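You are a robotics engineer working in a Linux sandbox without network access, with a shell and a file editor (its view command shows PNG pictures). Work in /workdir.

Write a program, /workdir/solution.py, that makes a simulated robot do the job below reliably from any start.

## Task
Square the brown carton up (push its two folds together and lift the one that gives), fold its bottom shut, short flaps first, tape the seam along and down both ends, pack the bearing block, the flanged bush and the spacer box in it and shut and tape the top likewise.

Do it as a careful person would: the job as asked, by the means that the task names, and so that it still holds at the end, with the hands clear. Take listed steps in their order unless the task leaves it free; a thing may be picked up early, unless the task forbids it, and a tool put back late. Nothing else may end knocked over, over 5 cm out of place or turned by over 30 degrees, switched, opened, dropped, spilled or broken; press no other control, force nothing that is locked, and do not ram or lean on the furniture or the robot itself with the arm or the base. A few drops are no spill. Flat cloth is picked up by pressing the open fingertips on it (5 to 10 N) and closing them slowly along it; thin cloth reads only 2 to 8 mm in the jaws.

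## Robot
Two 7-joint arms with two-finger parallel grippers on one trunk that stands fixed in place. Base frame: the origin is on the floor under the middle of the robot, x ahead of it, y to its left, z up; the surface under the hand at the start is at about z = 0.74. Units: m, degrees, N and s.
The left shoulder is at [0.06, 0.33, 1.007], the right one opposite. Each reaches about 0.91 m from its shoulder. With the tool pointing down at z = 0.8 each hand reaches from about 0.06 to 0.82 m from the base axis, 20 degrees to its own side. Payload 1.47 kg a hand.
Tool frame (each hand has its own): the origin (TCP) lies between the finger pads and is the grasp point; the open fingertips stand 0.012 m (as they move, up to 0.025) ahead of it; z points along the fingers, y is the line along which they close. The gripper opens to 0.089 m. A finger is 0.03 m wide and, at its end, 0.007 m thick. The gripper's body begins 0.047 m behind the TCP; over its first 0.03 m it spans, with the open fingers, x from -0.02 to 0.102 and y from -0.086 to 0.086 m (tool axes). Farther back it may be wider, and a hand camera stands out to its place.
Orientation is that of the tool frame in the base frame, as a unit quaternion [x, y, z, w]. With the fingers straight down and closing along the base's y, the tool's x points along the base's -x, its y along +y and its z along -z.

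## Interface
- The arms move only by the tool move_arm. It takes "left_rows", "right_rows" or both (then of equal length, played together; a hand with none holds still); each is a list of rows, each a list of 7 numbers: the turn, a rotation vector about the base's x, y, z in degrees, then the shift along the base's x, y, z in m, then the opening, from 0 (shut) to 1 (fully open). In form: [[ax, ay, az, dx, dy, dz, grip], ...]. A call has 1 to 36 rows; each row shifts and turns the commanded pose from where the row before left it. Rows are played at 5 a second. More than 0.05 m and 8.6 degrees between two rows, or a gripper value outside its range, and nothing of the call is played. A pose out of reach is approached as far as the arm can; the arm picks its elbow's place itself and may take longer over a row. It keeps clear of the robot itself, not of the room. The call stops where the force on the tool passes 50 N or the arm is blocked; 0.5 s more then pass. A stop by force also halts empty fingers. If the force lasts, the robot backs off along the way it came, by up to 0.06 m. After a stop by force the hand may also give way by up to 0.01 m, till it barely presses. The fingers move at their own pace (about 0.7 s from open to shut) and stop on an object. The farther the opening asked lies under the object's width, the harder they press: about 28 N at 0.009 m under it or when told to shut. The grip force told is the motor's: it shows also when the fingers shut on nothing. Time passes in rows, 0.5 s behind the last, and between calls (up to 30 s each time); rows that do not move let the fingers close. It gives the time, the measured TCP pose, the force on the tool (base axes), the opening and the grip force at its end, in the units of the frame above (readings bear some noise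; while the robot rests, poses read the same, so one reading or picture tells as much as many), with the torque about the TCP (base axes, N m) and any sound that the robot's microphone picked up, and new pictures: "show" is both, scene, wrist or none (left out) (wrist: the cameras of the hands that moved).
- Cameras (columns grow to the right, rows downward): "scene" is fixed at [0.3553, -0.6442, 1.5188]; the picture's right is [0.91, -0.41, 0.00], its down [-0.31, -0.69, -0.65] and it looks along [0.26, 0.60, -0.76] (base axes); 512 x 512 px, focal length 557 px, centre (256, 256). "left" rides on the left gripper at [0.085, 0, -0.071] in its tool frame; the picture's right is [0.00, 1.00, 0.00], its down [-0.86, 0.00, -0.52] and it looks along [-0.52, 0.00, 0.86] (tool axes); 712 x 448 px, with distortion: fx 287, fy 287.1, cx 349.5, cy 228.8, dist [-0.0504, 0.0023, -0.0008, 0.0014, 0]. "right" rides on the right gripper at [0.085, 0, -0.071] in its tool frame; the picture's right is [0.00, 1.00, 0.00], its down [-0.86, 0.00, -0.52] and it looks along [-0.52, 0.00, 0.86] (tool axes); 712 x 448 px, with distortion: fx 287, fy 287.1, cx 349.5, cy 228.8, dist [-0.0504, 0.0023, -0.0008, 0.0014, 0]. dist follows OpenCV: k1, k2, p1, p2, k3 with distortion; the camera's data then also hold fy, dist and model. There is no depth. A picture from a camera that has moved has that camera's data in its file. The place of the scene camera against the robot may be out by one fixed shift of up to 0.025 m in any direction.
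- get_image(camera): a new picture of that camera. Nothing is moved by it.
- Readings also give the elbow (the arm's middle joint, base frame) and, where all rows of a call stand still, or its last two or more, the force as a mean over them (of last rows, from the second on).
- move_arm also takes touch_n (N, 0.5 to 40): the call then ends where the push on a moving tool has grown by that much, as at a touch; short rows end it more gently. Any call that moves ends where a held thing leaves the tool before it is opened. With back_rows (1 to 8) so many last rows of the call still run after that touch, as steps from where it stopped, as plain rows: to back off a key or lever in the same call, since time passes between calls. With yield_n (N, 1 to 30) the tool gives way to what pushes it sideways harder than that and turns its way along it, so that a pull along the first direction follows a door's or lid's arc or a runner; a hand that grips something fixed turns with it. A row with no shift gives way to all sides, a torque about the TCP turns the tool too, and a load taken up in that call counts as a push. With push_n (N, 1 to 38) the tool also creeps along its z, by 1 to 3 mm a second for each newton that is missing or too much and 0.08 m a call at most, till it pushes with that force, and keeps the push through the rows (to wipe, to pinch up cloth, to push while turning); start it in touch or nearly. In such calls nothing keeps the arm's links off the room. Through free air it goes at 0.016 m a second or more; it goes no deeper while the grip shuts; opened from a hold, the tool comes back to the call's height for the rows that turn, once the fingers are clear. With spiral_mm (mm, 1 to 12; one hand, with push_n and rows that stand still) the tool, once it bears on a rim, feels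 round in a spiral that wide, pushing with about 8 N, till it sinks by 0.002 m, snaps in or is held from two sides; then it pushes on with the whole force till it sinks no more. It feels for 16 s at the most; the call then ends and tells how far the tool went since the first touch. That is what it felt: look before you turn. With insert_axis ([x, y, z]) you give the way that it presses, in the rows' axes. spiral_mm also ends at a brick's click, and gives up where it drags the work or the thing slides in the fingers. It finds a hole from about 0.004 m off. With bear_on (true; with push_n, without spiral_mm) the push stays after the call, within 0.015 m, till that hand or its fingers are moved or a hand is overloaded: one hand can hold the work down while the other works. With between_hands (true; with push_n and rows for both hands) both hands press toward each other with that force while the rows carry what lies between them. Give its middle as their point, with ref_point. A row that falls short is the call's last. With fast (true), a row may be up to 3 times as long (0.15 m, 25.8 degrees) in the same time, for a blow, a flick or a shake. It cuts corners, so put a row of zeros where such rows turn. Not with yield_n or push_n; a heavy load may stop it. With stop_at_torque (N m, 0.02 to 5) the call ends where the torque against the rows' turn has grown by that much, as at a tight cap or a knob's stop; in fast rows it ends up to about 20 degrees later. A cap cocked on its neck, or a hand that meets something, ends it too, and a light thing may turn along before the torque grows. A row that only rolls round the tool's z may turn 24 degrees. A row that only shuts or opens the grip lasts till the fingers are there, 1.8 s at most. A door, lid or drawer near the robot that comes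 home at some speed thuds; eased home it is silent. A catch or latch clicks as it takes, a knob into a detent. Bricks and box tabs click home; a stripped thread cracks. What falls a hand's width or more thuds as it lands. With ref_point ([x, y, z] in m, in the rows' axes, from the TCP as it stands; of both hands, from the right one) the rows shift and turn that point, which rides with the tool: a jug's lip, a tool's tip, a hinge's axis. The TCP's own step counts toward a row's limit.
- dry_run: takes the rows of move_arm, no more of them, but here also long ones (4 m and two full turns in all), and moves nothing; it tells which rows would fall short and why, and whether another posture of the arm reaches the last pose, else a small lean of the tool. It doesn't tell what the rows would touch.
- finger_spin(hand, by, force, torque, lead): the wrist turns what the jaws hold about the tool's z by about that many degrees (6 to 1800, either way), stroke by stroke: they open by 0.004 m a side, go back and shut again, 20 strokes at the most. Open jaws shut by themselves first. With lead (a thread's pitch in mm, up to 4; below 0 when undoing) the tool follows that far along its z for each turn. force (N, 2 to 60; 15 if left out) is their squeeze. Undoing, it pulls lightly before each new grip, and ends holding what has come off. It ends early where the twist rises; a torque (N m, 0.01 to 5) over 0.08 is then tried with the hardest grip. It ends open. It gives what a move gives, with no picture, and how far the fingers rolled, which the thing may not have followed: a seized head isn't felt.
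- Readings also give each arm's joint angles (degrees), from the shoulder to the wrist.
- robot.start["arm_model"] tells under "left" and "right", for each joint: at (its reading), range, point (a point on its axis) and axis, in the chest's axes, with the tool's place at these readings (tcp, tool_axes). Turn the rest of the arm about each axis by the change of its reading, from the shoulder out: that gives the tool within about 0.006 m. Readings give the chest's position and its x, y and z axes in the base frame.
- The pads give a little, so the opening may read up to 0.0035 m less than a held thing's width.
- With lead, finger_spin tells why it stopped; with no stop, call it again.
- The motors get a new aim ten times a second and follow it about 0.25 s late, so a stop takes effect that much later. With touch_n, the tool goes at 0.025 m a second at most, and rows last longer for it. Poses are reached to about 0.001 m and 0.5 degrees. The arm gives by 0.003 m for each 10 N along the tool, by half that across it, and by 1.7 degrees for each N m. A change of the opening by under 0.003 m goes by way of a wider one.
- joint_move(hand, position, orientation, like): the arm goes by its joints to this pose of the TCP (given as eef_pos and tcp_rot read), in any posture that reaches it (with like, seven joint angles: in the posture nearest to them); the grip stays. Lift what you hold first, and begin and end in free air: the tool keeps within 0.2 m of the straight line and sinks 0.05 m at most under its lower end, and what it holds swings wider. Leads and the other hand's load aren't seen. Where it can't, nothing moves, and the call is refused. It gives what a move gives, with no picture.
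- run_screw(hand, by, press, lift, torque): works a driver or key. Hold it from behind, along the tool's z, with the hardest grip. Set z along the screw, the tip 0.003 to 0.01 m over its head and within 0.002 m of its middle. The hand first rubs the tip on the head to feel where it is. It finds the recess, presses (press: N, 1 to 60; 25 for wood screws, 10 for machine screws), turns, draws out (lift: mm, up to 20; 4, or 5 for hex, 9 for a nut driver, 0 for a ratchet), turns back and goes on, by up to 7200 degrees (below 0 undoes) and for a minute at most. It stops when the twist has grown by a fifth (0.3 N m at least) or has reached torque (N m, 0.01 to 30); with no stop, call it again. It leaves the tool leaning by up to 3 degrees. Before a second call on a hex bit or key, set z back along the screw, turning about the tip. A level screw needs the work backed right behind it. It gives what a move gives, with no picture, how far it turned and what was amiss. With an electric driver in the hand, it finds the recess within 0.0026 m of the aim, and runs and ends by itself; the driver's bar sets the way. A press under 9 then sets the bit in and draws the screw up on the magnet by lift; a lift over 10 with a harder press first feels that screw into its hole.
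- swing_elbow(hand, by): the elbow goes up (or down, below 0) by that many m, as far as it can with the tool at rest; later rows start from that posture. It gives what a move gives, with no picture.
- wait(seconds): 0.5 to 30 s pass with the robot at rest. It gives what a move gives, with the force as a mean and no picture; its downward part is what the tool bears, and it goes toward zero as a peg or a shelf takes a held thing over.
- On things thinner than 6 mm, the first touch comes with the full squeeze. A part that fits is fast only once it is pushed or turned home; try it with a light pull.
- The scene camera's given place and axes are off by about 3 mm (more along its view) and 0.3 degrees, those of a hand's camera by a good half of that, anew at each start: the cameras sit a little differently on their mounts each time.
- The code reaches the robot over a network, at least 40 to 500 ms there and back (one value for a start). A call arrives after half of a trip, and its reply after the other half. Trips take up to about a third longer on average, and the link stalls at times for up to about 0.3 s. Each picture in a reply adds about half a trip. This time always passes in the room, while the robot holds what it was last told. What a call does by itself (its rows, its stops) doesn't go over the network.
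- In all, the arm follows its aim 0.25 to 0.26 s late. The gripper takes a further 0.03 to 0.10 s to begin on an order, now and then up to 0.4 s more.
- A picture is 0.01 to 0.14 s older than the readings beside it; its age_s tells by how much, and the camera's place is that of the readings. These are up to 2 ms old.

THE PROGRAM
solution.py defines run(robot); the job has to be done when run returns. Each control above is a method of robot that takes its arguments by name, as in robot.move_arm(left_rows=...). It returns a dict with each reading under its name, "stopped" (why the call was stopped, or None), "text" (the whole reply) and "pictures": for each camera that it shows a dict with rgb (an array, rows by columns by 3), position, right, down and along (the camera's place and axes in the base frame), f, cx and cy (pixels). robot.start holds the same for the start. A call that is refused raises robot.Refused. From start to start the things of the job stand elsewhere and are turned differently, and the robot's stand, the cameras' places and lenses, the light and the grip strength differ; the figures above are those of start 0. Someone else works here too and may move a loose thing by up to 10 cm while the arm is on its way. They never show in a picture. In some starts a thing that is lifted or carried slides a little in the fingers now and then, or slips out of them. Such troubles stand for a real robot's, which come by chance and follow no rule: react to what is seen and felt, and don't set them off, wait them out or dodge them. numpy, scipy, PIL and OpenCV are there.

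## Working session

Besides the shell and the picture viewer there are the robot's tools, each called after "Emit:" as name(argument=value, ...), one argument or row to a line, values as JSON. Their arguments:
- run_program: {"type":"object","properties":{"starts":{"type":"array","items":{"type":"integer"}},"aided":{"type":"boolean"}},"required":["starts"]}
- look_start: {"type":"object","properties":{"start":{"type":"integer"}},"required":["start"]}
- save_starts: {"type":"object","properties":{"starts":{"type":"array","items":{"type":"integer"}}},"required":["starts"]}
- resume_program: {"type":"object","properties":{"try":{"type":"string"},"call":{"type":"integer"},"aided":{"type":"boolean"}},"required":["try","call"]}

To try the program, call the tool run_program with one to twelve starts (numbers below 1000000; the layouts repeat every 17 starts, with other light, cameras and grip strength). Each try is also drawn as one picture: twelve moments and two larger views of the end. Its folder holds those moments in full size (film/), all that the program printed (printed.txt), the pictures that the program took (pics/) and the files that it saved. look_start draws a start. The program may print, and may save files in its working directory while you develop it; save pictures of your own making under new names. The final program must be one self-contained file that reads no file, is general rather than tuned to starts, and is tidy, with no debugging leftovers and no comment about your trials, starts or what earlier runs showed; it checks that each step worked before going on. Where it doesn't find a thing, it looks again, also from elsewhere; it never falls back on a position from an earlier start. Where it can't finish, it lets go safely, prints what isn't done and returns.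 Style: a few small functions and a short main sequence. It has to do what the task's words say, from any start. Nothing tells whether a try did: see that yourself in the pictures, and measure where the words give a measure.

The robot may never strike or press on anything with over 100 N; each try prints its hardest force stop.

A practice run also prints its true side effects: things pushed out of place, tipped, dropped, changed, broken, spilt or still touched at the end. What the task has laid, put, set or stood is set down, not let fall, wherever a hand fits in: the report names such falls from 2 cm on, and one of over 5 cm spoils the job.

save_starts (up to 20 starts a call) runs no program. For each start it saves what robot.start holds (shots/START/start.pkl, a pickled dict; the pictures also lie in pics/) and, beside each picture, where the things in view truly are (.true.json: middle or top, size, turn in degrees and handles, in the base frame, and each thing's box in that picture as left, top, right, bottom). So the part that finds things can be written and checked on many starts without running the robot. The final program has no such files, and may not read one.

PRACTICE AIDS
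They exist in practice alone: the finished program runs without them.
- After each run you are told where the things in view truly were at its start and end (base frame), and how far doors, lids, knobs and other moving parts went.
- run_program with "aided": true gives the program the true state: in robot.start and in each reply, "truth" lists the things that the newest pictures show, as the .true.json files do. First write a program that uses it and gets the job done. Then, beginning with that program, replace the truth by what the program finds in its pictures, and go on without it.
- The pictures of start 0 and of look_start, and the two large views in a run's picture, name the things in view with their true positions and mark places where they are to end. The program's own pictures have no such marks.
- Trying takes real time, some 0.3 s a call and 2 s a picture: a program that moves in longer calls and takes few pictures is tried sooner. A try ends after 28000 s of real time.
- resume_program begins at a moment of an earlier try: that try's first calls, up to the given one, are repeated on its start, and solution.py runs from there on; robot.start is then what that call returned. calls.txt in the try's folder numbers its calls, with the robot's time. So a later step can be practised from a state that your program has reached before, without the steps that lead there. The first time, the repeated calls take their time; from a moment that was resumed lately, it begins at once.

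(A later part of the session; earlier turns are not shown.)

View /workdir/v/a.png

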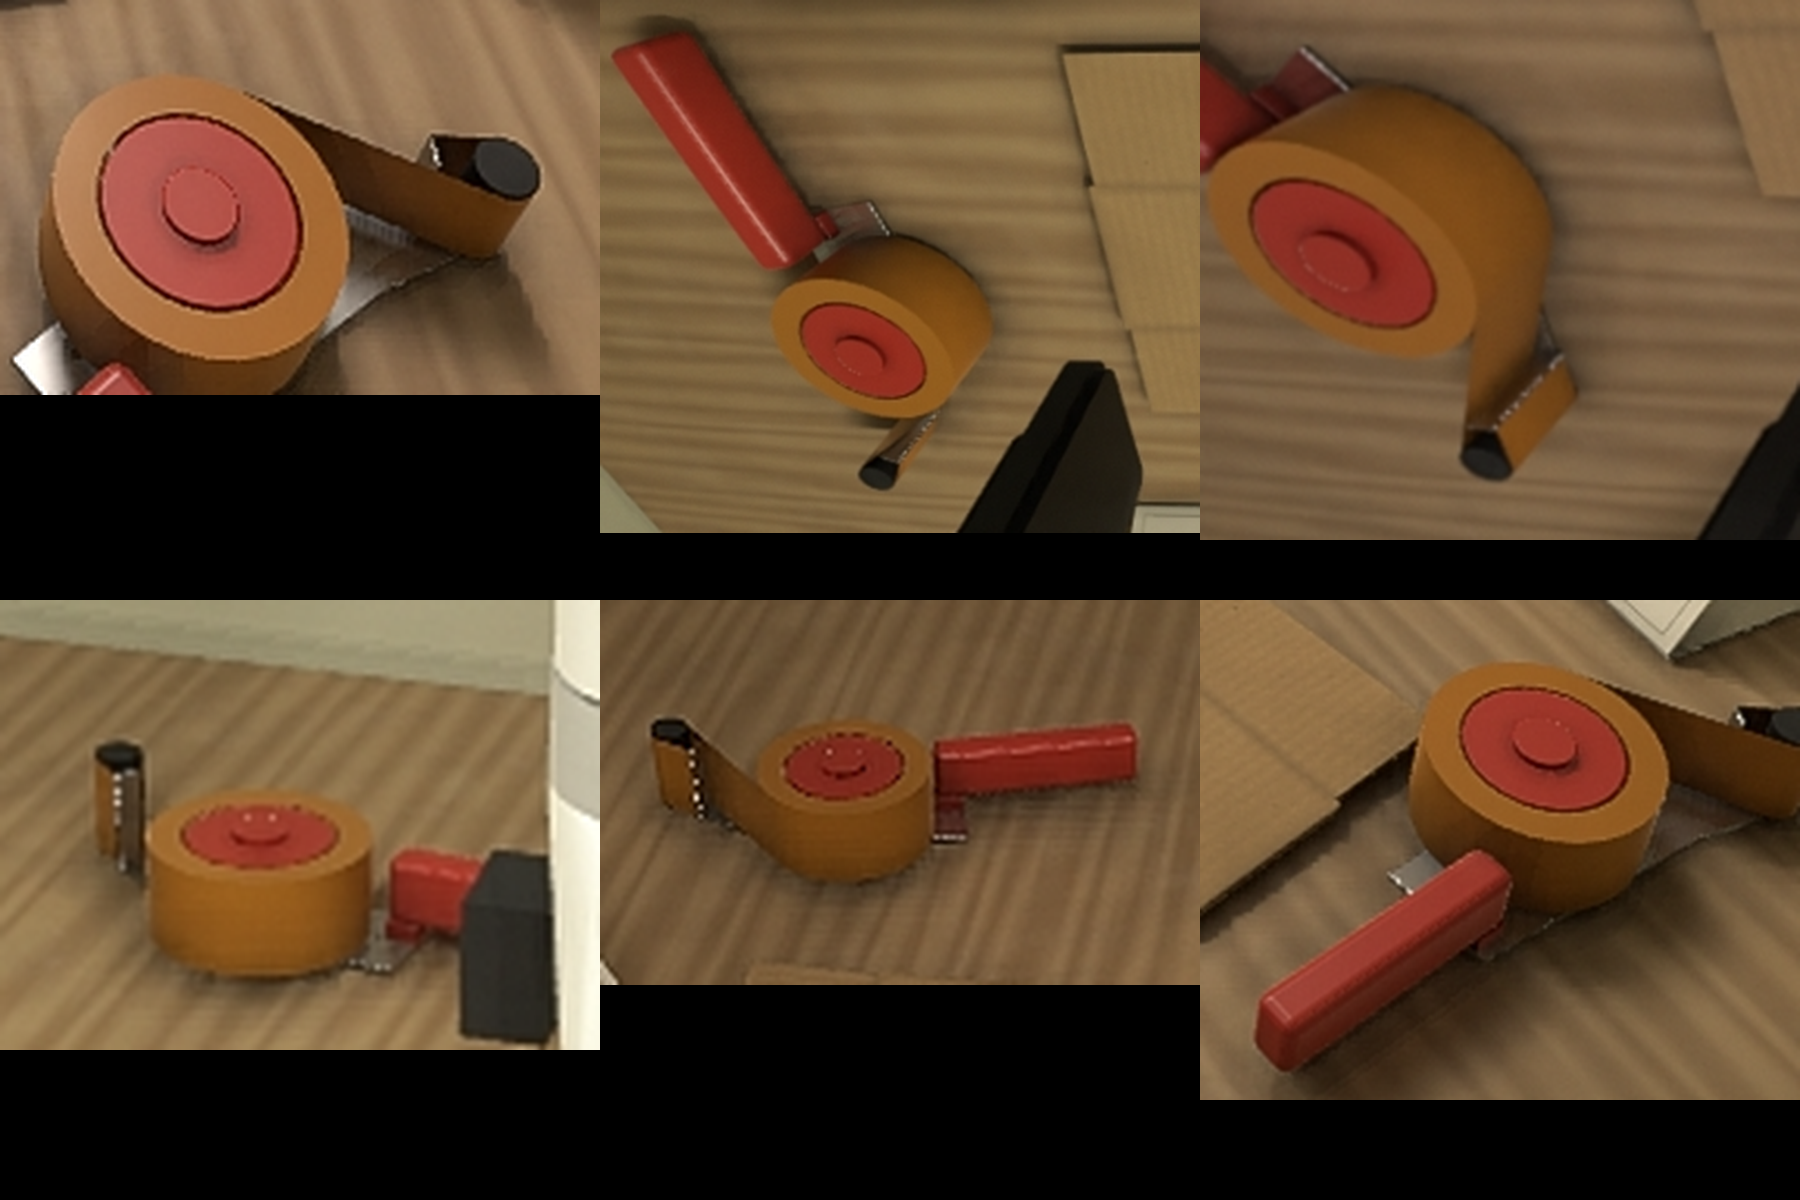

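```bash
cd /workdir && python3 -c "
import json,pickle
for i in range(17):
    T={}
    for c in ('scene','right','left'):
        for t in json.load(open(f'shots/{i}/pics/000_{c}.true.json'))['things']: T[t['name']]=t
    s=pickle.load(open(f'shots/{i}/start.pkl','rb'))
    o=[]
    for n in ('brown carton','bearing block','flanged bush','spacer box'):
        t=T.get(n); 
        if t: o.append(f\"{t['centre'][:2]} {t['yaw']:.0f}\")
        else: o.append('-')
    print(i,' | '.join(o), [(n[13:],T[n]['centre'][:2]) for n in T if 'back bottom' in n or 'back top' in n], len(T))
    for n in T:
        if 'carton' not in n and n not in ('bearing block','flanged bush','spacer box'): print('    ',T[n])
    if i in(1,6): print(list(T))
"

```

```text
0 [0.596, -0.143] -96 | [0.726, 0.14] -59 | [0.668, 0.048] 69 | [0.49, 0.099] -81 [('back bottom flap', [0.492, -0.283]), ('back top flap', [0.669, -0.301])] 16
1 [0.66, -0.108] -90 | [0.745, 0.161] -142 | [0.544, 0.131] -24 | [0.529, 0.208] -3 [('back bottom flap', [0.572, -0.259])] 11
['brown carton', 'bearing block', 'brown carton inside', 'flanged bush', 'spacer box', 'brown carton left bottom flap', 'brown carton front bottom flap', 'brown carton back bottom flap', 'brown carton right bottom flap', 'brown carton left wall', 'brown carton left top flap']
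2 [0.524, -0.146] -90 | [0.587, 0.088] -56 | [0.463, 0.086] -140 | [0.514, 0.005] 6 [('back bottom flap', [0.436, -0.297]), ('back top flap', [0.613, -0.296])] 16
3 [0.641, -0.12] -125 | [0.702, 0.086] 69 | [0.546, 0.191] 48 | [0.595, 0.103] -146 [('back bottom flap', [0.482, -0.192]), ('back top flap', [0.627, -0.294])] 12
4 [0.528, -0.012] -100 | [0.496, 0.187] 91 | [0.418, 0.225] -29 | [0.661, 0.092] -24 [('back bottom flap', [0.413, -0.143]), ('back top flap', [0.588, -0.176])] 16
5 [0.63, 0.005] -90 | [0.682, 0.145] 7 | [0.753, 0.316] 25 | [0.827, 0.238] -4 [('back bottom flap', [0.541, -0.145]), ('back top flap', [0.719, -0.145])] 16
     {'name': 'red tape gun', 'centre': [0.634, -0.406, 0.769], 'size': [0.307, 0.125, 0.058], 'yaw': 10.0, 'tilt': 0, 'foot_top_z': [0.74, 0.798], 'handles': [[0.545, -0.439, 0.769]], 'box': [-23, 247, 53, 340]}
6 - | [0.558, 0.09] -71 | [0.609, -0.012] 144 | [0.74, 0.147] -127 [('back bottom flap', [0.591, -0.295])] 11
['bearing block', 'brown carton inside', 'flanged bush', 'spacer box', 'brown carton left bottom flap', 'brown carton front bottom flap', 'brown carton back bottom flap', 'brown carton right bottom flap', 'brown carton left wall', 'brown carton back wall', 'brown carton right wall']
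7 [0.629, -0.011] -94 | [0.446, 0.115] 150 | [0.68, 0.238] 152 | [0.455, 0.238] 177 [('back bottom flap', [0.53, -0.154])] 11
     {'name': 'red tape gun', 'centre': [0.552, -0.378, 0.769], 'size': [0.307, 0.125, 0.058], 'yaw': 31.0, 'tilt': 0, 'foot_top_z': [0.74, 0.798], 'handles': [[0.481, -0.441, 0.769]], 'box': [-22, 194, 22, 295]}
8 [0.657, -0.172] -101 | [0.648, 0.031] 131 | [0.532, 0.018] -95 | [0.601, 0.158] -90 [('back bottom flap', [0.54, -0.302])] 12
9 [0.578, -0.019] -118 | [0.649, 0.303] -60 | [0.397, 0.287] -172 | [0.624, 0.175] -163 [('back bottom flap', [0.43, -0.11]), ('back top flap', [0.586, -0.193])] 15
     {'name': 'red tape gun', 'centre': [0.562, -0.359, 0.769], 'size': [0.307, 0.125, 0.058], 'yaw': -3.0, 'tilt': 0, 'foot_top_z': [0.74, 0.798], 'handles': [[0.467, -0.372, 0.769]], 'box': [-23, 219, -3, 283]}
10 [0.529, -0.14] -71 | [0.446, 0.059] 19 | [0.58, 0.078] 158 | [0.586, 0.226] -86 [('back bottom flap', [0.493, -0.311]), ('back top flap', [0.662, -0.253])] 16
11 [0.497, -0.064] -82 | [0.499, 0.13] -6 | [0.503, 0.289] -32 | [0.687, 0.156] -45 [('back bottom flap', [0.431, -0.225]), ('back top flap', [0.607, -0.199])] 16
12 [0.66, 0.013] -91 | [0.64, 0.166] 21 | [0.506, 0.264] -15 | [0.637, 0.284] -175 [('back bottom flap', [0.568, -0.135]), ('back top flap', [0.746, -0.139])] 13
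13 [0.635, -0.117] -75 | [0.688, 0.062] 108 | [0.778, 0.05] 17 | [0.584, 0.116] -26 [('back bottom flap', [0.588, -0.285]), ('back top flap', [0.76, -0.238])] 15
14 [0.557, -0.066] -73 | [0.399, 0.179] 112 | [0.575, 0.095] 80 | [0.542, 0.192] -43 [('back bottom flap', [0.515, -0.234]), ('back top flap', [0.685, -0.184])] 13
15 [0.446, -0.017] -91 | [0.451, 0.17] -163 | [0.58, 0.189] -93 | [0.65, 0.315] 9 [('back top flap', [0.532, -0.169]), ('back bottom flap', [0.354, -0.165])] 14
     {'name': 'leaflet', 'centre': [0.782, -0.051, 0.873], 'size': [0.42, 0.193, 0.265], 'yaw': -87.0, 'tilt': 0, 'foot_top_z': [0.74, 1.005], 'box': [-23, 233, 224, 476]}
16 [0.63, -0.145] -90 | [0.454, 0.109] -87 | [0.553, 0.025] 26 | [0.768, 0.0] 84 [('back bottom flap', [0.541, -0.295])] 12
```

```bash
mkdir -p /workdir/dev && cd /workdir/dev && cat > lib.py <<'EOF'
import json
import numpy as np
import cv2
from scipy.spatial.transform import Rotation as Rot

HANDS = ("left", "right")
UP = np.array([0.0, 0.0, 1.0])
np.set_printoptions(precision=4, suppress=True, linewidth=200)


def unit(v):
    v = np.asarray(v, float)
    return v / np.linalg.norm(v)


def turn(axis, degrees):
    return Rot.from_rotvec(unit(axis) * np.radians(degrees)).as_matrix()


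def pose(p, R=np.eye(3)):
    T = np.eye(4)
    T[:3, :3], T[:3, 3] = R, p
    return T


def aim(z, x):
    z = unit(z)
    y = unit(np.cross(z, x))
    return np.column_stack([np.cross(y, z), y, z])


def down(yaw=0.0):
    return turn(UP, yaw) @ aim([0, 0, -1], [-1, 0, 0])


def step(A, B):
    return np.r_[np.degrees(Rot.from_matrix(B[:3, :3] @ A[:3, :3].T).as_rotvec()), B[:3, 3] - A[:3, 3]]


def between(A, B, s):
    d = step(A, B) * s
    return pose(A[:3, 3] + d[3:], Rot.from_rotvec(np.radians(d[:3])).as_matrix() @ A[:3, :3])


class Arms:
    def __init__(self, robot):
        self.robot = robot
        self.last = robot.start
        self.cmd = {h: self.at(h) for h in HANDS}
        self.grip = {h: float(np.clip(self.last[h + "_width"] / 0.089, 0, 1)) if self.last[h + "_finger_force"] < 3 else 0.0 for h in HANDS}
        self.truth = {}
        self.note(self.last)

    def note(self, r):
        if "left_eef_pos" in r:
            self.last = r
        t = r.get("truth")
        if t:
            for x in (t["things"] if isinstance(t, dict) else t):
                self.truth[x["name"]] = dict(x, t=r.get("time"))
        return r

    def at(self, h):
        return pose(self.last[h + "_eef_pos"], Rot.from_quat(self.last[h + "_tcp_rot"]).as_matrix())

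    def force(self, h):
        return np.array(self.last[h + "_force"])

    def play(self, tracks, **kw):
        """tracks: hand -> list of (pose, grip), one per row"""
        n = max(len(t) for t in tracks.values())
        for i in range(0, n, 36):
            args = {}
            for h, t in tracks.items():
                rows = []
                for k in range(i, min(i + 36, n)):
                    T, g = t[min(k, len(t) - 1)]
                    rows.append([float(v) for v in step(self.cmd[h], T)] + [float(g)])
                    self.cmd[h], self.grip[h] = T, g
                args[h + "_rows"] = rows
            k2 = dict(kw)
            if i + 36 < n:
                k2.pop("show", None)
            r = self.note(self.robot.move_arm(**args, **k2))
            if r["stopped"] or "push_n" in kw or "yield_n" in kw:
                for h in tracks:
                    self.cmd[h] = self.at(h)
            if r["stopped"]:
                print("   STOP:", r["stopped"])
                break
        return r

    def track(self, h, ways, speed=0.2, spin=40.0, grip=None):
        out, A = [], self.cmd[h]
        g = self.grip[h] if grip is None else grip
        for B in ways:
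            d = step(A, B)
            n = int(max(1, np.ceil(np.linalg.norm(d[3:]) / (speed * 0.2) - 1e-6), np.ceil(np.linalg.norm(d[:3]) / (spin * 0.2) - 1e-6)))
            out += [(between(A, B, (k + 1) / n), g) for k in range(n)]
            A = B
        return out

    def go(self, h, *ways, speed=0.2, spin=40.0, grip=None, **kw):
        return self.play({h: self.track(h, ways, speed, spin, grip)}, **kw)

    def both(self, L, R, speed=0.2, spin=40.0, gl=None, gr=None, **kw):
        return self.play({"left": self.track("left", L, speed, spin, gl), "right": self.track("right", R, speed, spin, gr)}, **kw)

    def jaws(self, h, g, **kw):
        return self.play({h: [(self.cmd[h], g)]}, **kw)

    def moved(self, h, d):
        return pose(self.cmd[h][:3, 3] + d, self.cmd[h][:3, :3])

    def look(self, cam):
        return self.note(self.robot.get_image(camera=cam))["pictures"][cam]

    def say(self, tag="", hands=HANDS):
        r = self.last
        s = f"{tag} t={r['time']:.1f}"
        for h in hands:
            e = step(self.cmd[h], self.at(h))
            s += f" | {h[0]} p={np.array(r[h+'_eef_pos'])} e={np.round(e[3:]*1000,1)} ea={np.linalg.norm(e[:3]):.1f} F={r[h+'_force']} w={r[h+'_width']}"
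        print(s)
EOF
cat > mk.sh <<'EOF'
#!/bin/bash
cd /workdir/dev && cat lib.py "$@" > ../solution.py && python3 -m py_compile ../solution.py && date
EOF
chmod +x mk.sh
cat > e1.py <<'EOF'

def run(robot):
    import os, time
    print(os.getcwd(), os.listdir('.'))
    A = Arms(robot)
    print([k for k in robot.start], type(robot.start.get('truth')))
    print(list(A.truth))
    # gun closeups (start 5)
    t0=time.time()
    r = A.go("right", pose([0.62, -0.40, 0.93], aim([-0.5,0,-0.86],[-1,0,0])), show="wrist")
    print(time.time()-t0)
    print(r["text"]); print(r.get('truth'))
    r = A.go("right", pose([0.72, -0.39, 0.84], aim([-0.5,0,-0.86],[-1,0,0])), show="wrist"); A.say()
    r = A.go("right", pose([0.62, -0.40, 0.95], down(0))); A.say()
    r = A.go("right", pose([0.75, -0.33, 0.80], turn([1,0,0],-25)@down(-90)), show="wrist"); A.say()
    r = A.go("right", pose([0.75, -0.33, 0.95], down(-90)),pose([0.5, -0.12, 0.95], down(0))); A.say()
    # left hand looks at the right gripper
    r = A.go("left", pose([0.5, 0.12, 0.93], aim([0,-0.86,0.1],[0,0,1])), show="both"); A.say()
    r = A.go("right", pose([0.5, -0.12, 0.95], down(90))); A.look("left"); A.say()
    A.jaws("right",0); A.look("left"); A.say()
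    print(A.last["text"])
EOF
./mk.sh e1.py
```

```text
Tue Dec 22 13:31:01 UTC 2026
```

Emit:
run_program(
  starts=[5],
  aided=true,
)

```text
start 5: the program ran to its end; ended at 23 s after 10 calls; force stops 0; side effects: none; picture: runs/002_start5/film.png
truly, at the start (base frame, m): brown carton middle [0.63, 0.005, 0.742], turned -90.0 degrees; bearing block middle [0.682, 0.145, 0.753], turned 7.0 degrees; brown carton inside top [0.585, 0.005, 0.818], turned -90.0 degrees; flanged bush middle [0.753, 0.316, 0.755], turned 25.0 degrees; spacer box middle [0.827, 0.238, 0.755], turned -4.0 degrees; brown carton back bottom flap middle [0.541, -0.145, 0.751], turned to 0.0 degrees (shut 90.0, open 0.0); brown carton right bottom flap middle [0.545, -0.17, 0.744], turned to -0.0 degrees (shut 90.0, open 0.0); brown carton front bottom flap middle [0.541, 0.005, 0.742], turned to 0.0 degrees (shut 90.0, open 0.0); brown carton left bottom flap middle [0.545, 0.03, 0.748], turned to 0.0 degrees (shut 90.0, open 0.0); brown carton back wall middle [0.63, -0.145, 0.751], turned to 178.0 degrees (shut 90.0, open 0.0); brown carton right wall middle [0.63, -0.17, 0.744], turned to 2.0 degrees (shut 90.0, open 0.0); brown carton left wall middle [0.63, 0.03, 0.748], turned to 2.0 degrees (shut 90.0, open 0.0); brown carton back top flap middle [0.719, -0.145, 0.751], turned to 0.0 degrees (shut 90.0, open 0.0); brown carton front top flap middle [0.719, 0.005, 0.742], turned to 0.0 degrees (shut 90.0, open 0.0); brown carton left top flap middle [0.715, 0.03, 0.748], turned to 0.0 degrees (shut 90.0, open 0.0); red tape gun middle [0.634, -0.406, 0.769], turned 10.0 degrees
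truly, at the end (base frame, m): bearing block middle [0.682, 0.145, 0.753], turned 7.0 degrees; brown carton inside top [0.585, 0.005, 0.818], turned -90.0 degrees; flanged bush middle [0.753, 0.316, 0.755], turned 25.0 degrees; spacer box middle [0.827, 0.238, 0.755], turned -4.0 degrees; brown carton left bottom flap middle [0.545, 0.03, 0.748], turned to 0.0 degrees (shut 90.0, open 0.0); brown carton front bottom flap middle [0.541, 0.005, 0.742], turned to 0.0 degrees (shut 90.0, open 0.0); brown carton left wall middle [0.63, 0.03, 0.748], turned to 2.0 degrees (shut 90.0, open 0.0); brown carton left top flap middle [0.715, 0.03, 0.748], turned to 0.0 degrees (shut 90.0, open 0.0); brown carton front top flap middle [0.719, 0.005, 0.742], turned to 0.0 degrees (shut 90.0, open 0.0); brown carton back bottom flap middle [0.541, -0.145, 0.751], turned to 0.0 degrees (shut 90.0, open 0.0); brown carton right bottom flap middle [0.545, -0.17, 0.744], turned to -0.0 degrees (shut 90.0, open 0.0); brown carton back wall middle [0.63, -0.145, 0.751], turned to 178.0 degrees (shut 90.0, open 0.0); brown carton right wall middle [0.63, -0.17, 0.744], turned to 2.0 degrees (shut 90.0, open 0.0); brown carton back top flap middle [0.719, -0.145, 0.751], turned to 0.0 degrees (shut 90.0, open 0.0)
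truly, parts that move: brown carton back bottom flap turns from 90 (shut) to 0 (open) degrees: 0 at the start, 0 to 0 on the way, 0 at the end; brown carton right bottom flap turns from 90 (shut) to 0 (open) degrees: -0 at the start, -0 to -0 on the way, -0 at the end; brown carton front bottom flap turns from 90 (shut) to 0 (open) degrees: 0 at the start, 0 to 0 on the way, 0 at the end; brown carton left bottom flap turns from 90 (shut) to 0 (open) degrees: 0 at the start, 0 to 0 on the way, 0 at the end; brown carton back wall turns from 90 (shut) to 0 (open) degrees: 178 at the start, 178 to 178 on the way, 178 at the end; brown carton right wall turns from 90 (shut) to 0 (open) degrees: 2 at the start, 2 to 2 on the way, 2 at the end; brown carton left wall turns from 90 (shut) to 0 (open) degrees: 2 at the start, 2 to 2 on the way, 2 at the end; brown carton back top flap turns from 90 (shut) to 0 (open) degrees: 0 at the start, 0 to 0 on the way, 0 at the end
ntre': [0.719, -0.145, 0.751], 'handles': [[0.749, -0.145, 0.751]], 'moves': 'turns', 'axis': [0.0, 1.0, 0.0], 'pivot': [0.681, -0.145, 0.751], 'now': 0.0, 'shut_open': [90.0, 0.0]}, {'name': 'brown carton left bottom flap', 'centre': [0.545, 0.03, 0.748], 'handles': [[0.515, 0.006, 0.749]], 'moves': 'turns', 'axis': [0.0, -1.0, 0.03], 'pivot': [0.583, 0.03, 0.748], 'now': 0.0, 'shut_open': [90.0, 0.0]}]
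 t=4.0 | l p=[0.3709 0.277  1.0817] e=[ 0.1 -0.1  0.1] ea=0.0 F=[0.6, 0.3, -0.8] w=0.0887 | r p=[ 0.6242 -0.3981  0.925 ] e=[-95.8  -8.1  85. ] ea=0.2 F=[0.0, 0.1, 0.2] w=0.0886
 t=6.5 | l p=[0.3708 0.277  1.0817] e=[ 0.  -0.1  0.1] ea=0.0 F=[-0.4, -0.2, -0.9] w=0.0887 | r p=[ 0.5232 -0.4099  1.0346] e=[-96.8  -9.9  84.6] ea=0.3 F=[0.6, 0.1, 0.1] w=0.0886
 t=9.6 | l p=[0.3709 0.2772 1.0817] e=[0.1 0.1 0.1] ea=0.1 F=[0.1, 0.2, -0.5] w=0.0887 | r p=[ 0.6545 -0.3398  0.8846] e=[-95.5  -9.8  84.6] ea=0.3 F=[0.3, 0.7, -0.3] w=0.0886
 t=14.2 | l p=[0.3709 0.277  1.0817] e=[ 0.1 -0.1  0.1] ea=0.0 F=[-0.1, 0.4, -1.1] w=0.0887 | r p=[ 0.4037 -0.1295  1.0355] e=[-96.3  -9.5  85.5] ea=0.3 F=[0.4, 0.6, 0.7] w=0.0886
 t=17.9 | l p=[0.5004 0.1196 0.9294] e=[ 0.4 -0.4 -0.6] ea=0.2 F=[0.1, 1.7, -0.8] w=0.0887 | r p=[ 0.4038 -0.1295  1.0355] e=[-96.2  -9.5  85.5] ea=0.3 F=[0.3, 0.5, 0.0] w=0.0886
 t=21.1 | l p=[0.5004 0.1204 0.93  ] e=[0.4 0.4 0. ] ea=0.3 F=[0.8, -0.3, 0.5] w=0.0887 | r p=[ 0.4036 -0.1299  1.034 ] e=[-96.4  -9.9  84. ] ea=0.3 F=[-0.2, 0.3, -0.8] w=0.0886
 t=22.7 | l p=[0.5001 0.1193 0.93  ] e=[ 0.1 -0.7  0. ] ea=0.2 F=[0.2, -0.1, 0.8] w=0.0887 | r p=[ 0.4037 -0.1303  1.034 ] e=[-96.3 -10.3  84. ] ea=0.1 F=[-0.3, -0.7, -0.3] w=0.0
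time: 22.7
left_eef_pos: [0.5001, 0.1193, 0.93]
left_tcp_rot: [0.471, -0.471, 0.528, 0.527]
left_force: [0.2, -0.1, 0.8]
left_mean force: [-0.07, -0.16, -0.02]
left_torque: [-0.01, 0.0, -0.01]
left_width: 0.0887
left_finger_force: 0.1
left_joint angles: [117.4, -52.5, -116.8, 127.3, 61.0, 61.1, -144.6]
left_elbow: [0.2167, 0.5283, 1.1678]
right_eef_pos: [0.4037, -0.1303, 1.034]
right_tcp_rot: [-0.707, 0.707, 0.001, 0.0]
right_force: [-0.3, -0.7, -0.3]
right_mean force: [-0.01, 0.04, 0.21]
right_torque: [0.03, -0.01, -0.03]
right_width: 0.0
right_finger_force: 23.0
right_joint angles: [-19.2, 101.1, 144.5, 112.7, -76.9, 144.0, -175.4]
right_elbow: [0.3494, -0.3971, 0.9938]
right joints allow a turn about the tool's z of: [360.0, 0.0]
chest position: [0.0, -0.0, 1.007]
chest axes: [[1.0, 0.0, 0.0], [0.0, 1.0, 0.0], [0.0, 0.0, 1.0]]
```

```bash
cd /workdir/runs/002_start5 && ls -R . && cut -c1-600 printed.txt | head -40; cut -c1-400 calls.txt
```

```text
.:
calls.txt
film
film.png
pics
printed.txt
solution.py

./film:
00_0s.png
01_0s.png
02_6s.png
03_6s.png
04_6s.png
05_14s.png
06_14s.png
07_18s.png
08_18s.png
09_18s.png
10_23s.png
11_23s.png

./pics:
000_left.json
000_left.png
000_right.json
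000_right.png
000_scene.json
000_scene.png
001_right.json
001_right.png
002_right.json
002_right.png
005_right.json
005_right.png
008_left.json
008_left.png
008_scene.json
008_scene.png
010_left.json
010_left.png
012_left.json
012_left.png
/workdir/runs/002_start5 ['.link', 'solution.py', 'printed.txt', 'pics']
['stopped', 'text', 'time', 'left_eef_pos', 'left_tcp_rot', 'left_force', 'left_torque', 'left_width', 'left_finger_force', 'left_joint angles', 'left_elbow', 'right_eef_pos', 'right_tcp_rot', 'right_force', 'right_torque', 'right_width', 'right_finger_force', 'right_joint angles', 'right_elbow', 'chest position', 'chest axes', 'truth', 'pictures', 'arm_model'] <class 'list'>
['brown carton', 'bearing block', 'brown carton inside', 'flanged bush', 'spacer box', 'brown carton back bottom flap', 'brown carton right bottom flap', 'brown carton front bottom flap', 'brown carton left bottom flap', 'brown carton back wall', 'brown carton right wall', 'brown carton left wall', 'brown carton back top flap', 'brown carton front top flap', 'brown carton left top flap', 'red tape gun']
3.8318893909454346
time: 2.8
left_eef_pos: [0.371, 0.277, 1.0817]
left_tcp_rot: [0.0, 1.0, 0.0, 0.0]
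left_force: [-0.1, -0.5, -0.6]
left_torque: [-0.01, 0.0, 0.01]
left_width: 0.0887
left_finger_force: 0.0
left_joint angles: [57.9, -40.3, -32.6, 126.1, -20.4, 89.5, -147.8]
left_elbow: [0.0002, 0.4782, 1.2598]
right_eef_pos: [0.6196, -0.3992, 0.9304]
right_tcp_rot: [0.0, 0.965, 0.002, -0.261]
right_force: [0.1, -1.1, 0.5]
right_torque: [-0.02, -0.05, 0.0]
right_width: 0.0886
right_finger_force: 0.1
right_joint angles: [-17.7, 63.1, 43.8, 31.8, -35.7, 122.7, -175.6]
right_elbow: [0.3383, -0.3841, 1.1]
right joints allow a turn about the tool's z of: [360.0, 0.0]
chest position: [0.0001, -0.0, 1.007]
chest axes: [[1.0, -0.0002, -0.0001], [0.0002, 1.0, 0.0], [0.0001, 0.0, 1.0]]
[{'name': 'brown carton', 'centre': [0.63, 0.005, 0.742], 'size': [0.2, 0.101, 0.004], 'yaw': -90.0, 'tilt': 0, 'foot_top_z': [0.74, 0.743]}, {'name': 'bearing block', 'centre': [0.682, 0.145, 0.753], 'size': [0.07, 0.04, 0.026], 'yaw': 7.0, 'tilt': 0, 'foot_top_z': [0.74, 0.766]}, {'name': 'brown carton inside', 'top': [0.585, 0.005, 0.818], 'size': [0.188, 0.138], 'yaw': -90.0}, {'name': 'flanged bush', 'centre': [0.753, 0.316, 0.755], 'size': [0.046, 0.046, 0.03], 'yaw': 25.0, 'tilt': 0, 'foot_top_z': [0.74, 0.77]}, {'name': 'spacer box', 'centre': [0.827, 0.238, 0.755], 'size': [0.07, 0.04
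 t=4.0 | l p=[0.3709 0.277  1.0817] e=[ 0.1 -0.1  0.1] ea=0.0 F=[0.6, 0.3, -0.8] w=0.0887 | r p=[ 0.6242 -0.3981  0.925 ] e=[-95.8  -8.1  85. ] ea=0.2 F=[0.0, 0.1, 0.2] w=0.0886
 t=6.5 | l p=[0.3708 0.277  1.0817] e=[ 0.  -0.1  0.1] ea=0.0 F=[-0.4, -0.2, -0.9] w=0.0887 | r p=[ 0.5232 -0.4099  1.0346] e=[-96.8  -9.9  84.6] ea=0.3 F=[0.6, 0.1, 0.1] w=0.0886
 t=9.6 | l p=[0.3709 0.2772 1.0817] e=[0.1 0.1 0.1] ea=0.1 F=[0.1, 0.2, -0.5] w=0.0887 | r p=[ 0.6545 -0.3398  0.8846] e=[-95.5  -9.8  84.6] ea=0.3 F=[0.3, 0.7, -0.3] w=0.0886
 t=14.2 | l p=[0.3709 0.277  1.0817] e=[ 0.1 -0.1  0.1] ea=0.0 F=[-0.1, 0.4, -1.1] w=0.0887 | r p=[ 0.4037 -0.1295  1.0355] e=[-96.3  -9.5  85.5] ea=0.3 F=[0.4, 0.6, 0.7] w=0.0886
 t=17.9 | l p=[0.5004 0.1196 0.9294] e=[ 0.4 -0.4 -0.6] ea=0.2 F=[0.1, 1.7, -0.8] w=0.0887 | r p=[ 0.4038 -0.1295  1.0355] e=[-96.2  -9.5  85.5] ea=0.3 F=[0.3, 0.5, 0.0] w=0.0886
 t=21.1 | l p=[0.5004 0.1204 0.93  ] e=[0.4 0.4 0. ] ea=0.3 F=[0.8, -0.3, 0.5] w=0.0887 | r p=[ 0.4036 -0.1299  1.034 ] e=[-96.4  -9.9  84. ] ea=0.3 F=[-0.2, 0.3, -0.8] w=0.0886
 t=22.7 | l p=[0.5001 0.1193 0.93  ] e=[ 0.1 -0.7  0. ] ea=0.2 F=[0.2, -0.1, 0.8] w=0.0887 | r p=[ 0.4037 -0.1303  1.034 ] e=[-96.3 -10.3  84. ] ea=0.1 F=[-0.3, -0.7, -0.3] w=0.0
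time: 22.7
left_eef_pos: [0.5001, 0.1193, 0.93]
left_tcp_rot: [0.471, -0.471, 0.528, 0.527]
left_force: [0.2, -0.1, 0.8]
left_mean force: [-0.07, -0.16, -0.02]
left_torque: [-0.01, 0.0, -0.01]
left_width: 0.0887
left_finger_force: 0.1
1 2.8 s move_arm
2 4.0 s move_arm
3 6.5 s move_arm
4 9.6 s move_arm
5 14.2 s move_arm
6 17.9 s move_arm
7 21.1 s move_arm
8 21.2 s get_image
9 22.7 s move_arm
10 22.8 s get_image
```

View /workdir/runs/002_start5/film.png

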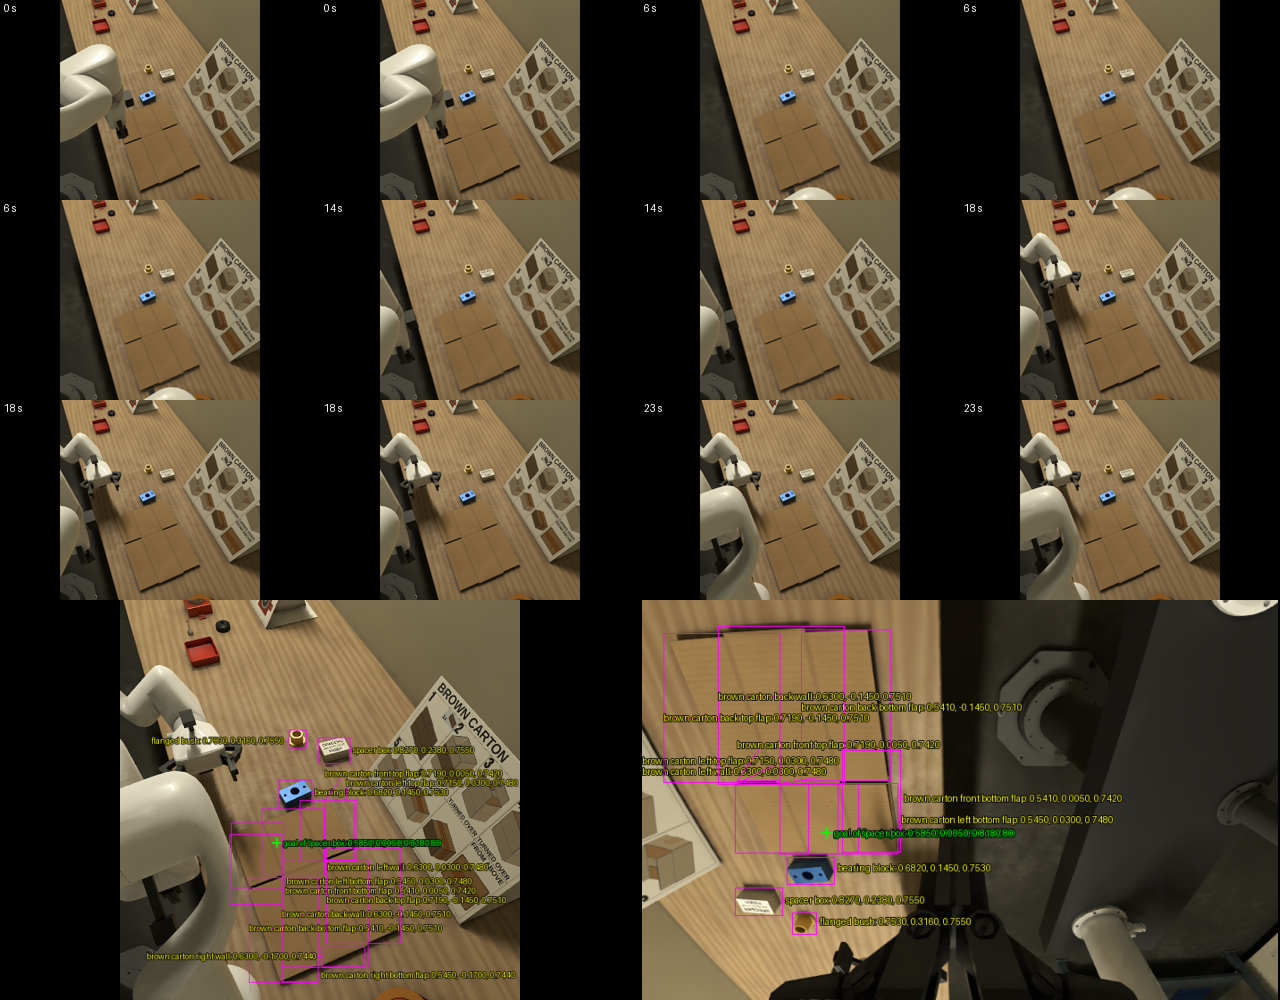

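```bash
cd /workdir && cat > dev/mont.py <<'EOF'
#!/usr/bin/env python3
"""mont.py cols width files... -> v/a.png"""
import sys,os
from PIL import Image, ImageDraw
nc=int(sys.argv[1]); w=int(sys.argv[2]); fs=sys.argv[3:]
ims=[]
for f in fs:
    crop=None
    if '@' in f: f,c=f.split('@'); crop=tuple(int(x) for x in c.split(','))
    im=Image.open(f).convert('RGB')
    if crop: im=im.crop(crop)
    ims.append((im,f))
h=int(w*min(im.height/im.width for im,_ in ims))
nr=(len(ims)+nc-1)//nc
M=Image.new('RGB',(w*nc,h*nr))
for k,(im,f) in enumerate(ims):
    s=min(w/im.width,h/im.height)
    im=im.resize((int(im.width*s),int(im.height*s)),Image.LANCZOS)
    d=ImageDraw.Draw(im); p=f.split('/'); d.text((3,3),(p[-3][4:]+' ' if len(p)>2 else '')+p[-1][:-4],fill=(0,255,255))
    M.paste(im,((k%nc)*w,(k//nc)*h))
M.save('/workdir/v/a.png')
EOF
chmod +x dev/mont.py; cd runs/002_start5/pics; /workdir/dev/mont.py 2 712 001_right.png 005_right.png 008_left.png 012_left.png
```

```text
(no output)
```

View /workdir/v/a.png

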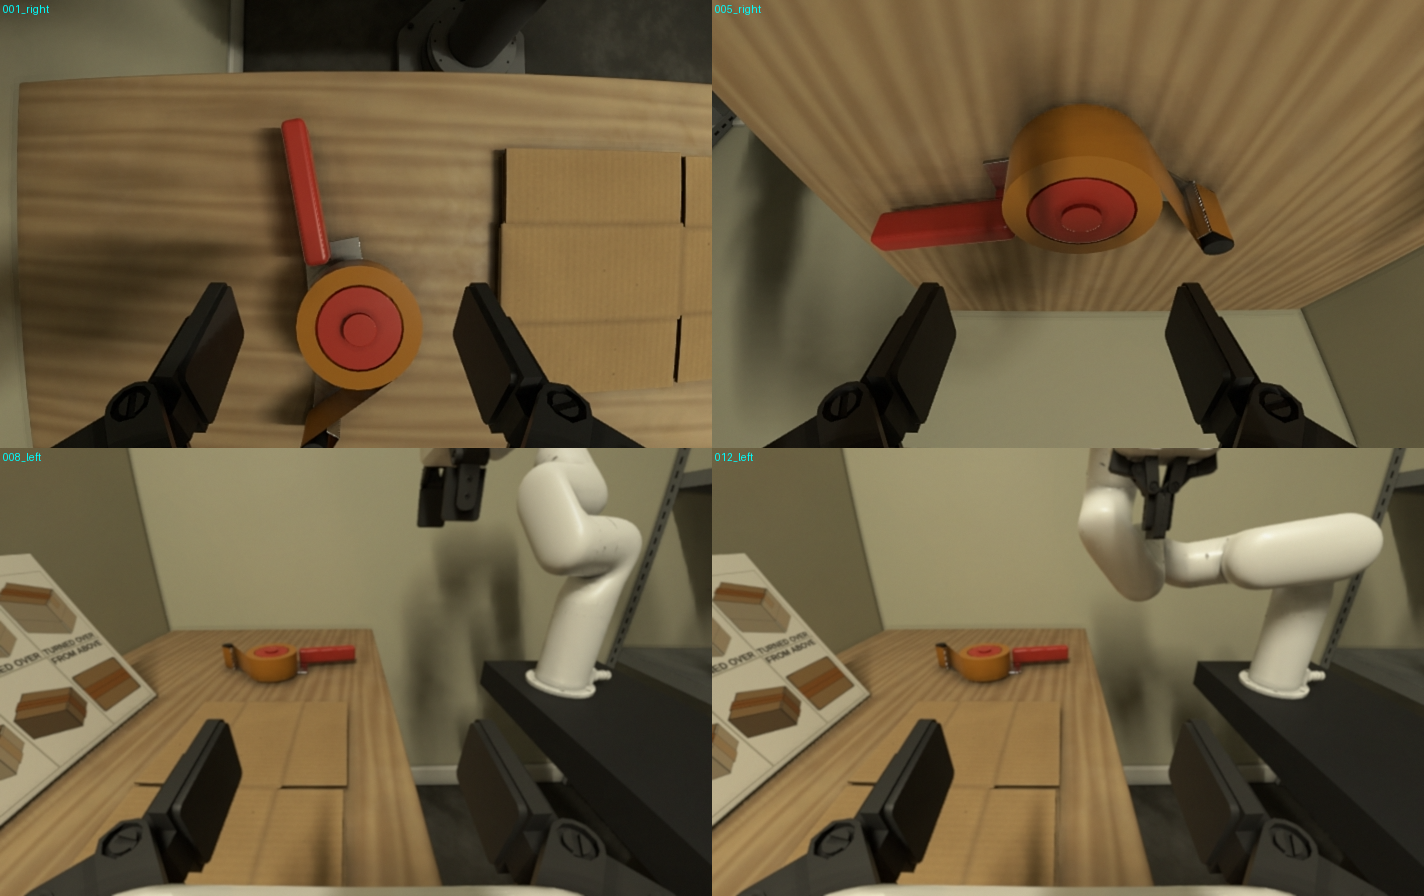

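```bash
cd /workdir/dev && cat > kin.py <<'EOF'
import numpy as np, pickle
from scipy.spatial.transform import Rotation as Rot
from lib import *
def rodr(a,t):
    K=np.array([[0,-a[2],a[1]],[a[2],0,-a[0]],[-a[1],a[0],0]])
    return np.eye(3)+np.sin(t)*K+(1-np.cos(t))*K@K
class Kin:
    def __init__(s,m,chest=(0,0,1.007)):
        s.q0=np.radians(m['at']); s.lim=np.radians(m['range']); s.P=np.array(m['point'])+chest; s.A=np.array([unit(a) for a in m['axis']])
        s.T=pose(np.array(m['tcp'])+chest,np.array(m['tool_axes']).T)
    def fk(s,q):
        R=np.eye(3);t=np.zeros(3);P=[];A=[]
        for i in range(7):
            p=R@s.P[i]+t;a=R@s.A[i];P.append(p);A.append(a)
            Q=rodr(a,q[i]-s.q0[i]);R=Q@R;t=Q@(t-p)+p
        return pose(t,R)@s.T,np.array(P),np.array(A)
S=pickle.load(open('/workdir/shots/0/start.pkl','rb'))
K={h:Kin(S['arm_model'][h]) for h in HANDS}
if __name__=='__main__':
    for h in HANDS:
        T,P,A=K[h].fk(np.zeros(7)); print(T,P,A,sep='\n')
    print(K['left'].fk(np.radians([117.4, -52.5, -116.8, 127.3, 61.0, 61.1, -144.6]))[0])
    print(K['right'].fk(np.radians([-19.2, 101.1, 144.5, 112.7, -76.9, 144.0, -175.4]))[0])
EOF
python3 kin.py
cat >> lib.py <<'EOF'


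FL = ["left bottom flap", "right bottom flap", "front bottom flap", "back bottom flap", "left top flap", "right top flap", "front top flap", "back top flap"]


def state(A, tag="", cam="scene"):
    if cam:
        A.look(cam)
    t = max(x["t"] or 0 for x in A.truth.values())
    def g(n):
        x = A.truth.get("brown carton " + n)
        return "?" if x is None or (x["t"] or 0) < t - 0.3 else f"{x['now']:.0f}"
    c = A.truth.get("brown carton")
    cs = f"{c['centre']} yaw {c['yaw']} tilt {c['tilt']}" if c and (c["t"] or 0) >= t - 0.3 else "?"
    print(f"## {tag} t={t:.0f} walls L/R/B {g('left wall')} {g('right wall')} {g('back wall')} | bot LRFB", *[g(n) for n in FL[:4]], "| top", *[g(n) for n in FL[4:]], "|", cs, "| F", A.last["left_force"], A.last["right_force"])
EOF
cat > e2.py <<'EOF'

def run(robot):
    A = Arms(robot)
    c = A.truth["brown carton"]
    C = pose([c["centre"][0], c["centre"][1], 0.74], turn(UP, c["yaw"] + 90))   # x: to top flaps, y: left
    def tip(p, R, ahead=0.025):
        return C @ pose(np.array(p) - R[:, 2] * ahead, R)
    s, k = np.sin(np.radians(40)), np.cos(np.radians(40))
    RL = aim([0, -s, -k], [0, 1, 0]); RL = aim([0, -s, -k], [-1, 0, 0])
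    RR = aim([0, s, -k], [-1, 0, 0])
    A.both([tip([0, 0.125, 0.05], RL)], [tip([0, -0.275, 0.05], RR)], gl=0, gr=0); A.say()
    print(A.last["left_joint angles"], A.last["right_joint angles"])
    A.both([tip([0, 0.125, 0.015], RL)], [tip([0, -0.275, 0.015], RR)]); A.say()
    r = A.go("left", tip([0, 0.125, -0.005], RL), speed=0.01, touch_n=3); A.say(); print(r["text"][:300])
    A.go("left", A.moved("left", [0,0,0])); A.say()
    zl = A.at("left")[2, 3]
    A.go("left", A.moved("left", [0,0,0.001])); A.say()
    r = A.go("right", tip([0, -0.275, -0.005], RR), speed=0.01, touch_n=3); A.say()
    A.go("right", A.moved("right", [0,0,0.001])); A.say()
    h = zl - 0.74 - 0.025 * k + 0.001
    print("h", h)
    A.both([tip([0, 0.104, h], RL)], [tip([0, -0.255, h], RR)], speed=0.03, show="both"); A.say(); state(A, "near", None)
    r = A.go("right", tip([0, -0.235, h], RR), speed=0.01, touch_n=6); A.say()
    state(A, "pushed")
    p0 = (np.linalg.inv(C) @ A.at("right") @ [0, 0, 0.025, 1])[:3]
    print(p0)
    def arc(a):
        a = np.radians(a)
        return tip(p0 + [0, 0.15 * (1 - np.cos(a)) + 0.001, 0.15 * (np.sin(a) - np.sin(np.radians(2)))], RR)
    for lo, hi in ((3, 15), (15, 40), (40, 70), (70, 90)):
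        A.go("right", *[arc(a) for a in np.arange(lo + 1, hi + 0.1, 1 if lo < 10 else 2)]); A.say(); state(A, f"arc {hi}")
EOF
./mk.sh e2.py
```

```text
[[-1.     -0.0001 -0.0001 -0.041 ]
 [ 0.0001 -1.     -0.      0.3301]
 [-0.0001 -0.      1.      1.8893]
 [ 0.      0.      0.      1.    ]]
[[ 0.06    0.33    1.007 ]
 [ 0.06    0.33    1.007 ]
 [ 0.0601  0.33    1.3   ]
 [ 0.1125  0.33    1.3   ]
 [ 0.035   0.33    1.6425]
 [ 0.035   0.33    1.6425]
 [-0.041   0.3301  1.7395]]
[[ 0.      0.     -1.    ]
 [-0.      1.      0.    ]
 [-0.0001  0.     -1.    ]
 [-0.      1.      0.    ]
 [-0.     -0.     -1.    ]
 [ 0.0001  1.      0.    ]
 [ 0.0001  0.     -1.    ]]
[[-1.     -0.     -0.0001 -0.0412]
 [ 0.     -1.     -0.     -0.3301]
 [-0.0001 -0.      1.      1.8893]
 [ 0.      0.      0.      1.    ]]
[[ 0.06   -0.33    1.007 ]
 [ 0.06   -0.33    1.007 ]
 [ 0.0599 -0.33    1.3   ]
 [ 0.1124 -0.33    1.3   ]
 [ 0.0349 -0.3299  1.6425]
 [ 0.0349 -0.3299  1.6425]
 [-0.0411 -0.33    1.7395]]
[[ 0.      0.      1.    ]
 [-0.0001  1.      0.    ]
 [-0.0001  0.      1.    ]
 [ 0.      1.      0.    ]
 [-0.      0.      1.    ]
 [ 0.0001  1.      0.    ]
 [-0.0001 -0.      1.    ]]
[[-0.0023 -1.      0.002   0.5   ]
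 [ 0.1127 -0.0022 -0.9936  0.1194]
 [ 0.9936 -0.002   0.1127  0.9299]
 [ 0.      0.      0.      1.    ]]
[[-0.0008 -1.     -0.0022  0.4038]
 [-1.      0.0008  0.0037 -0.1304]
 [-0.0037  0.0022 -1.      1.0341]
 [ 0.      0.      0.      1.    ]]
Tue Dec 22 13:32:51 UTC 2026
```

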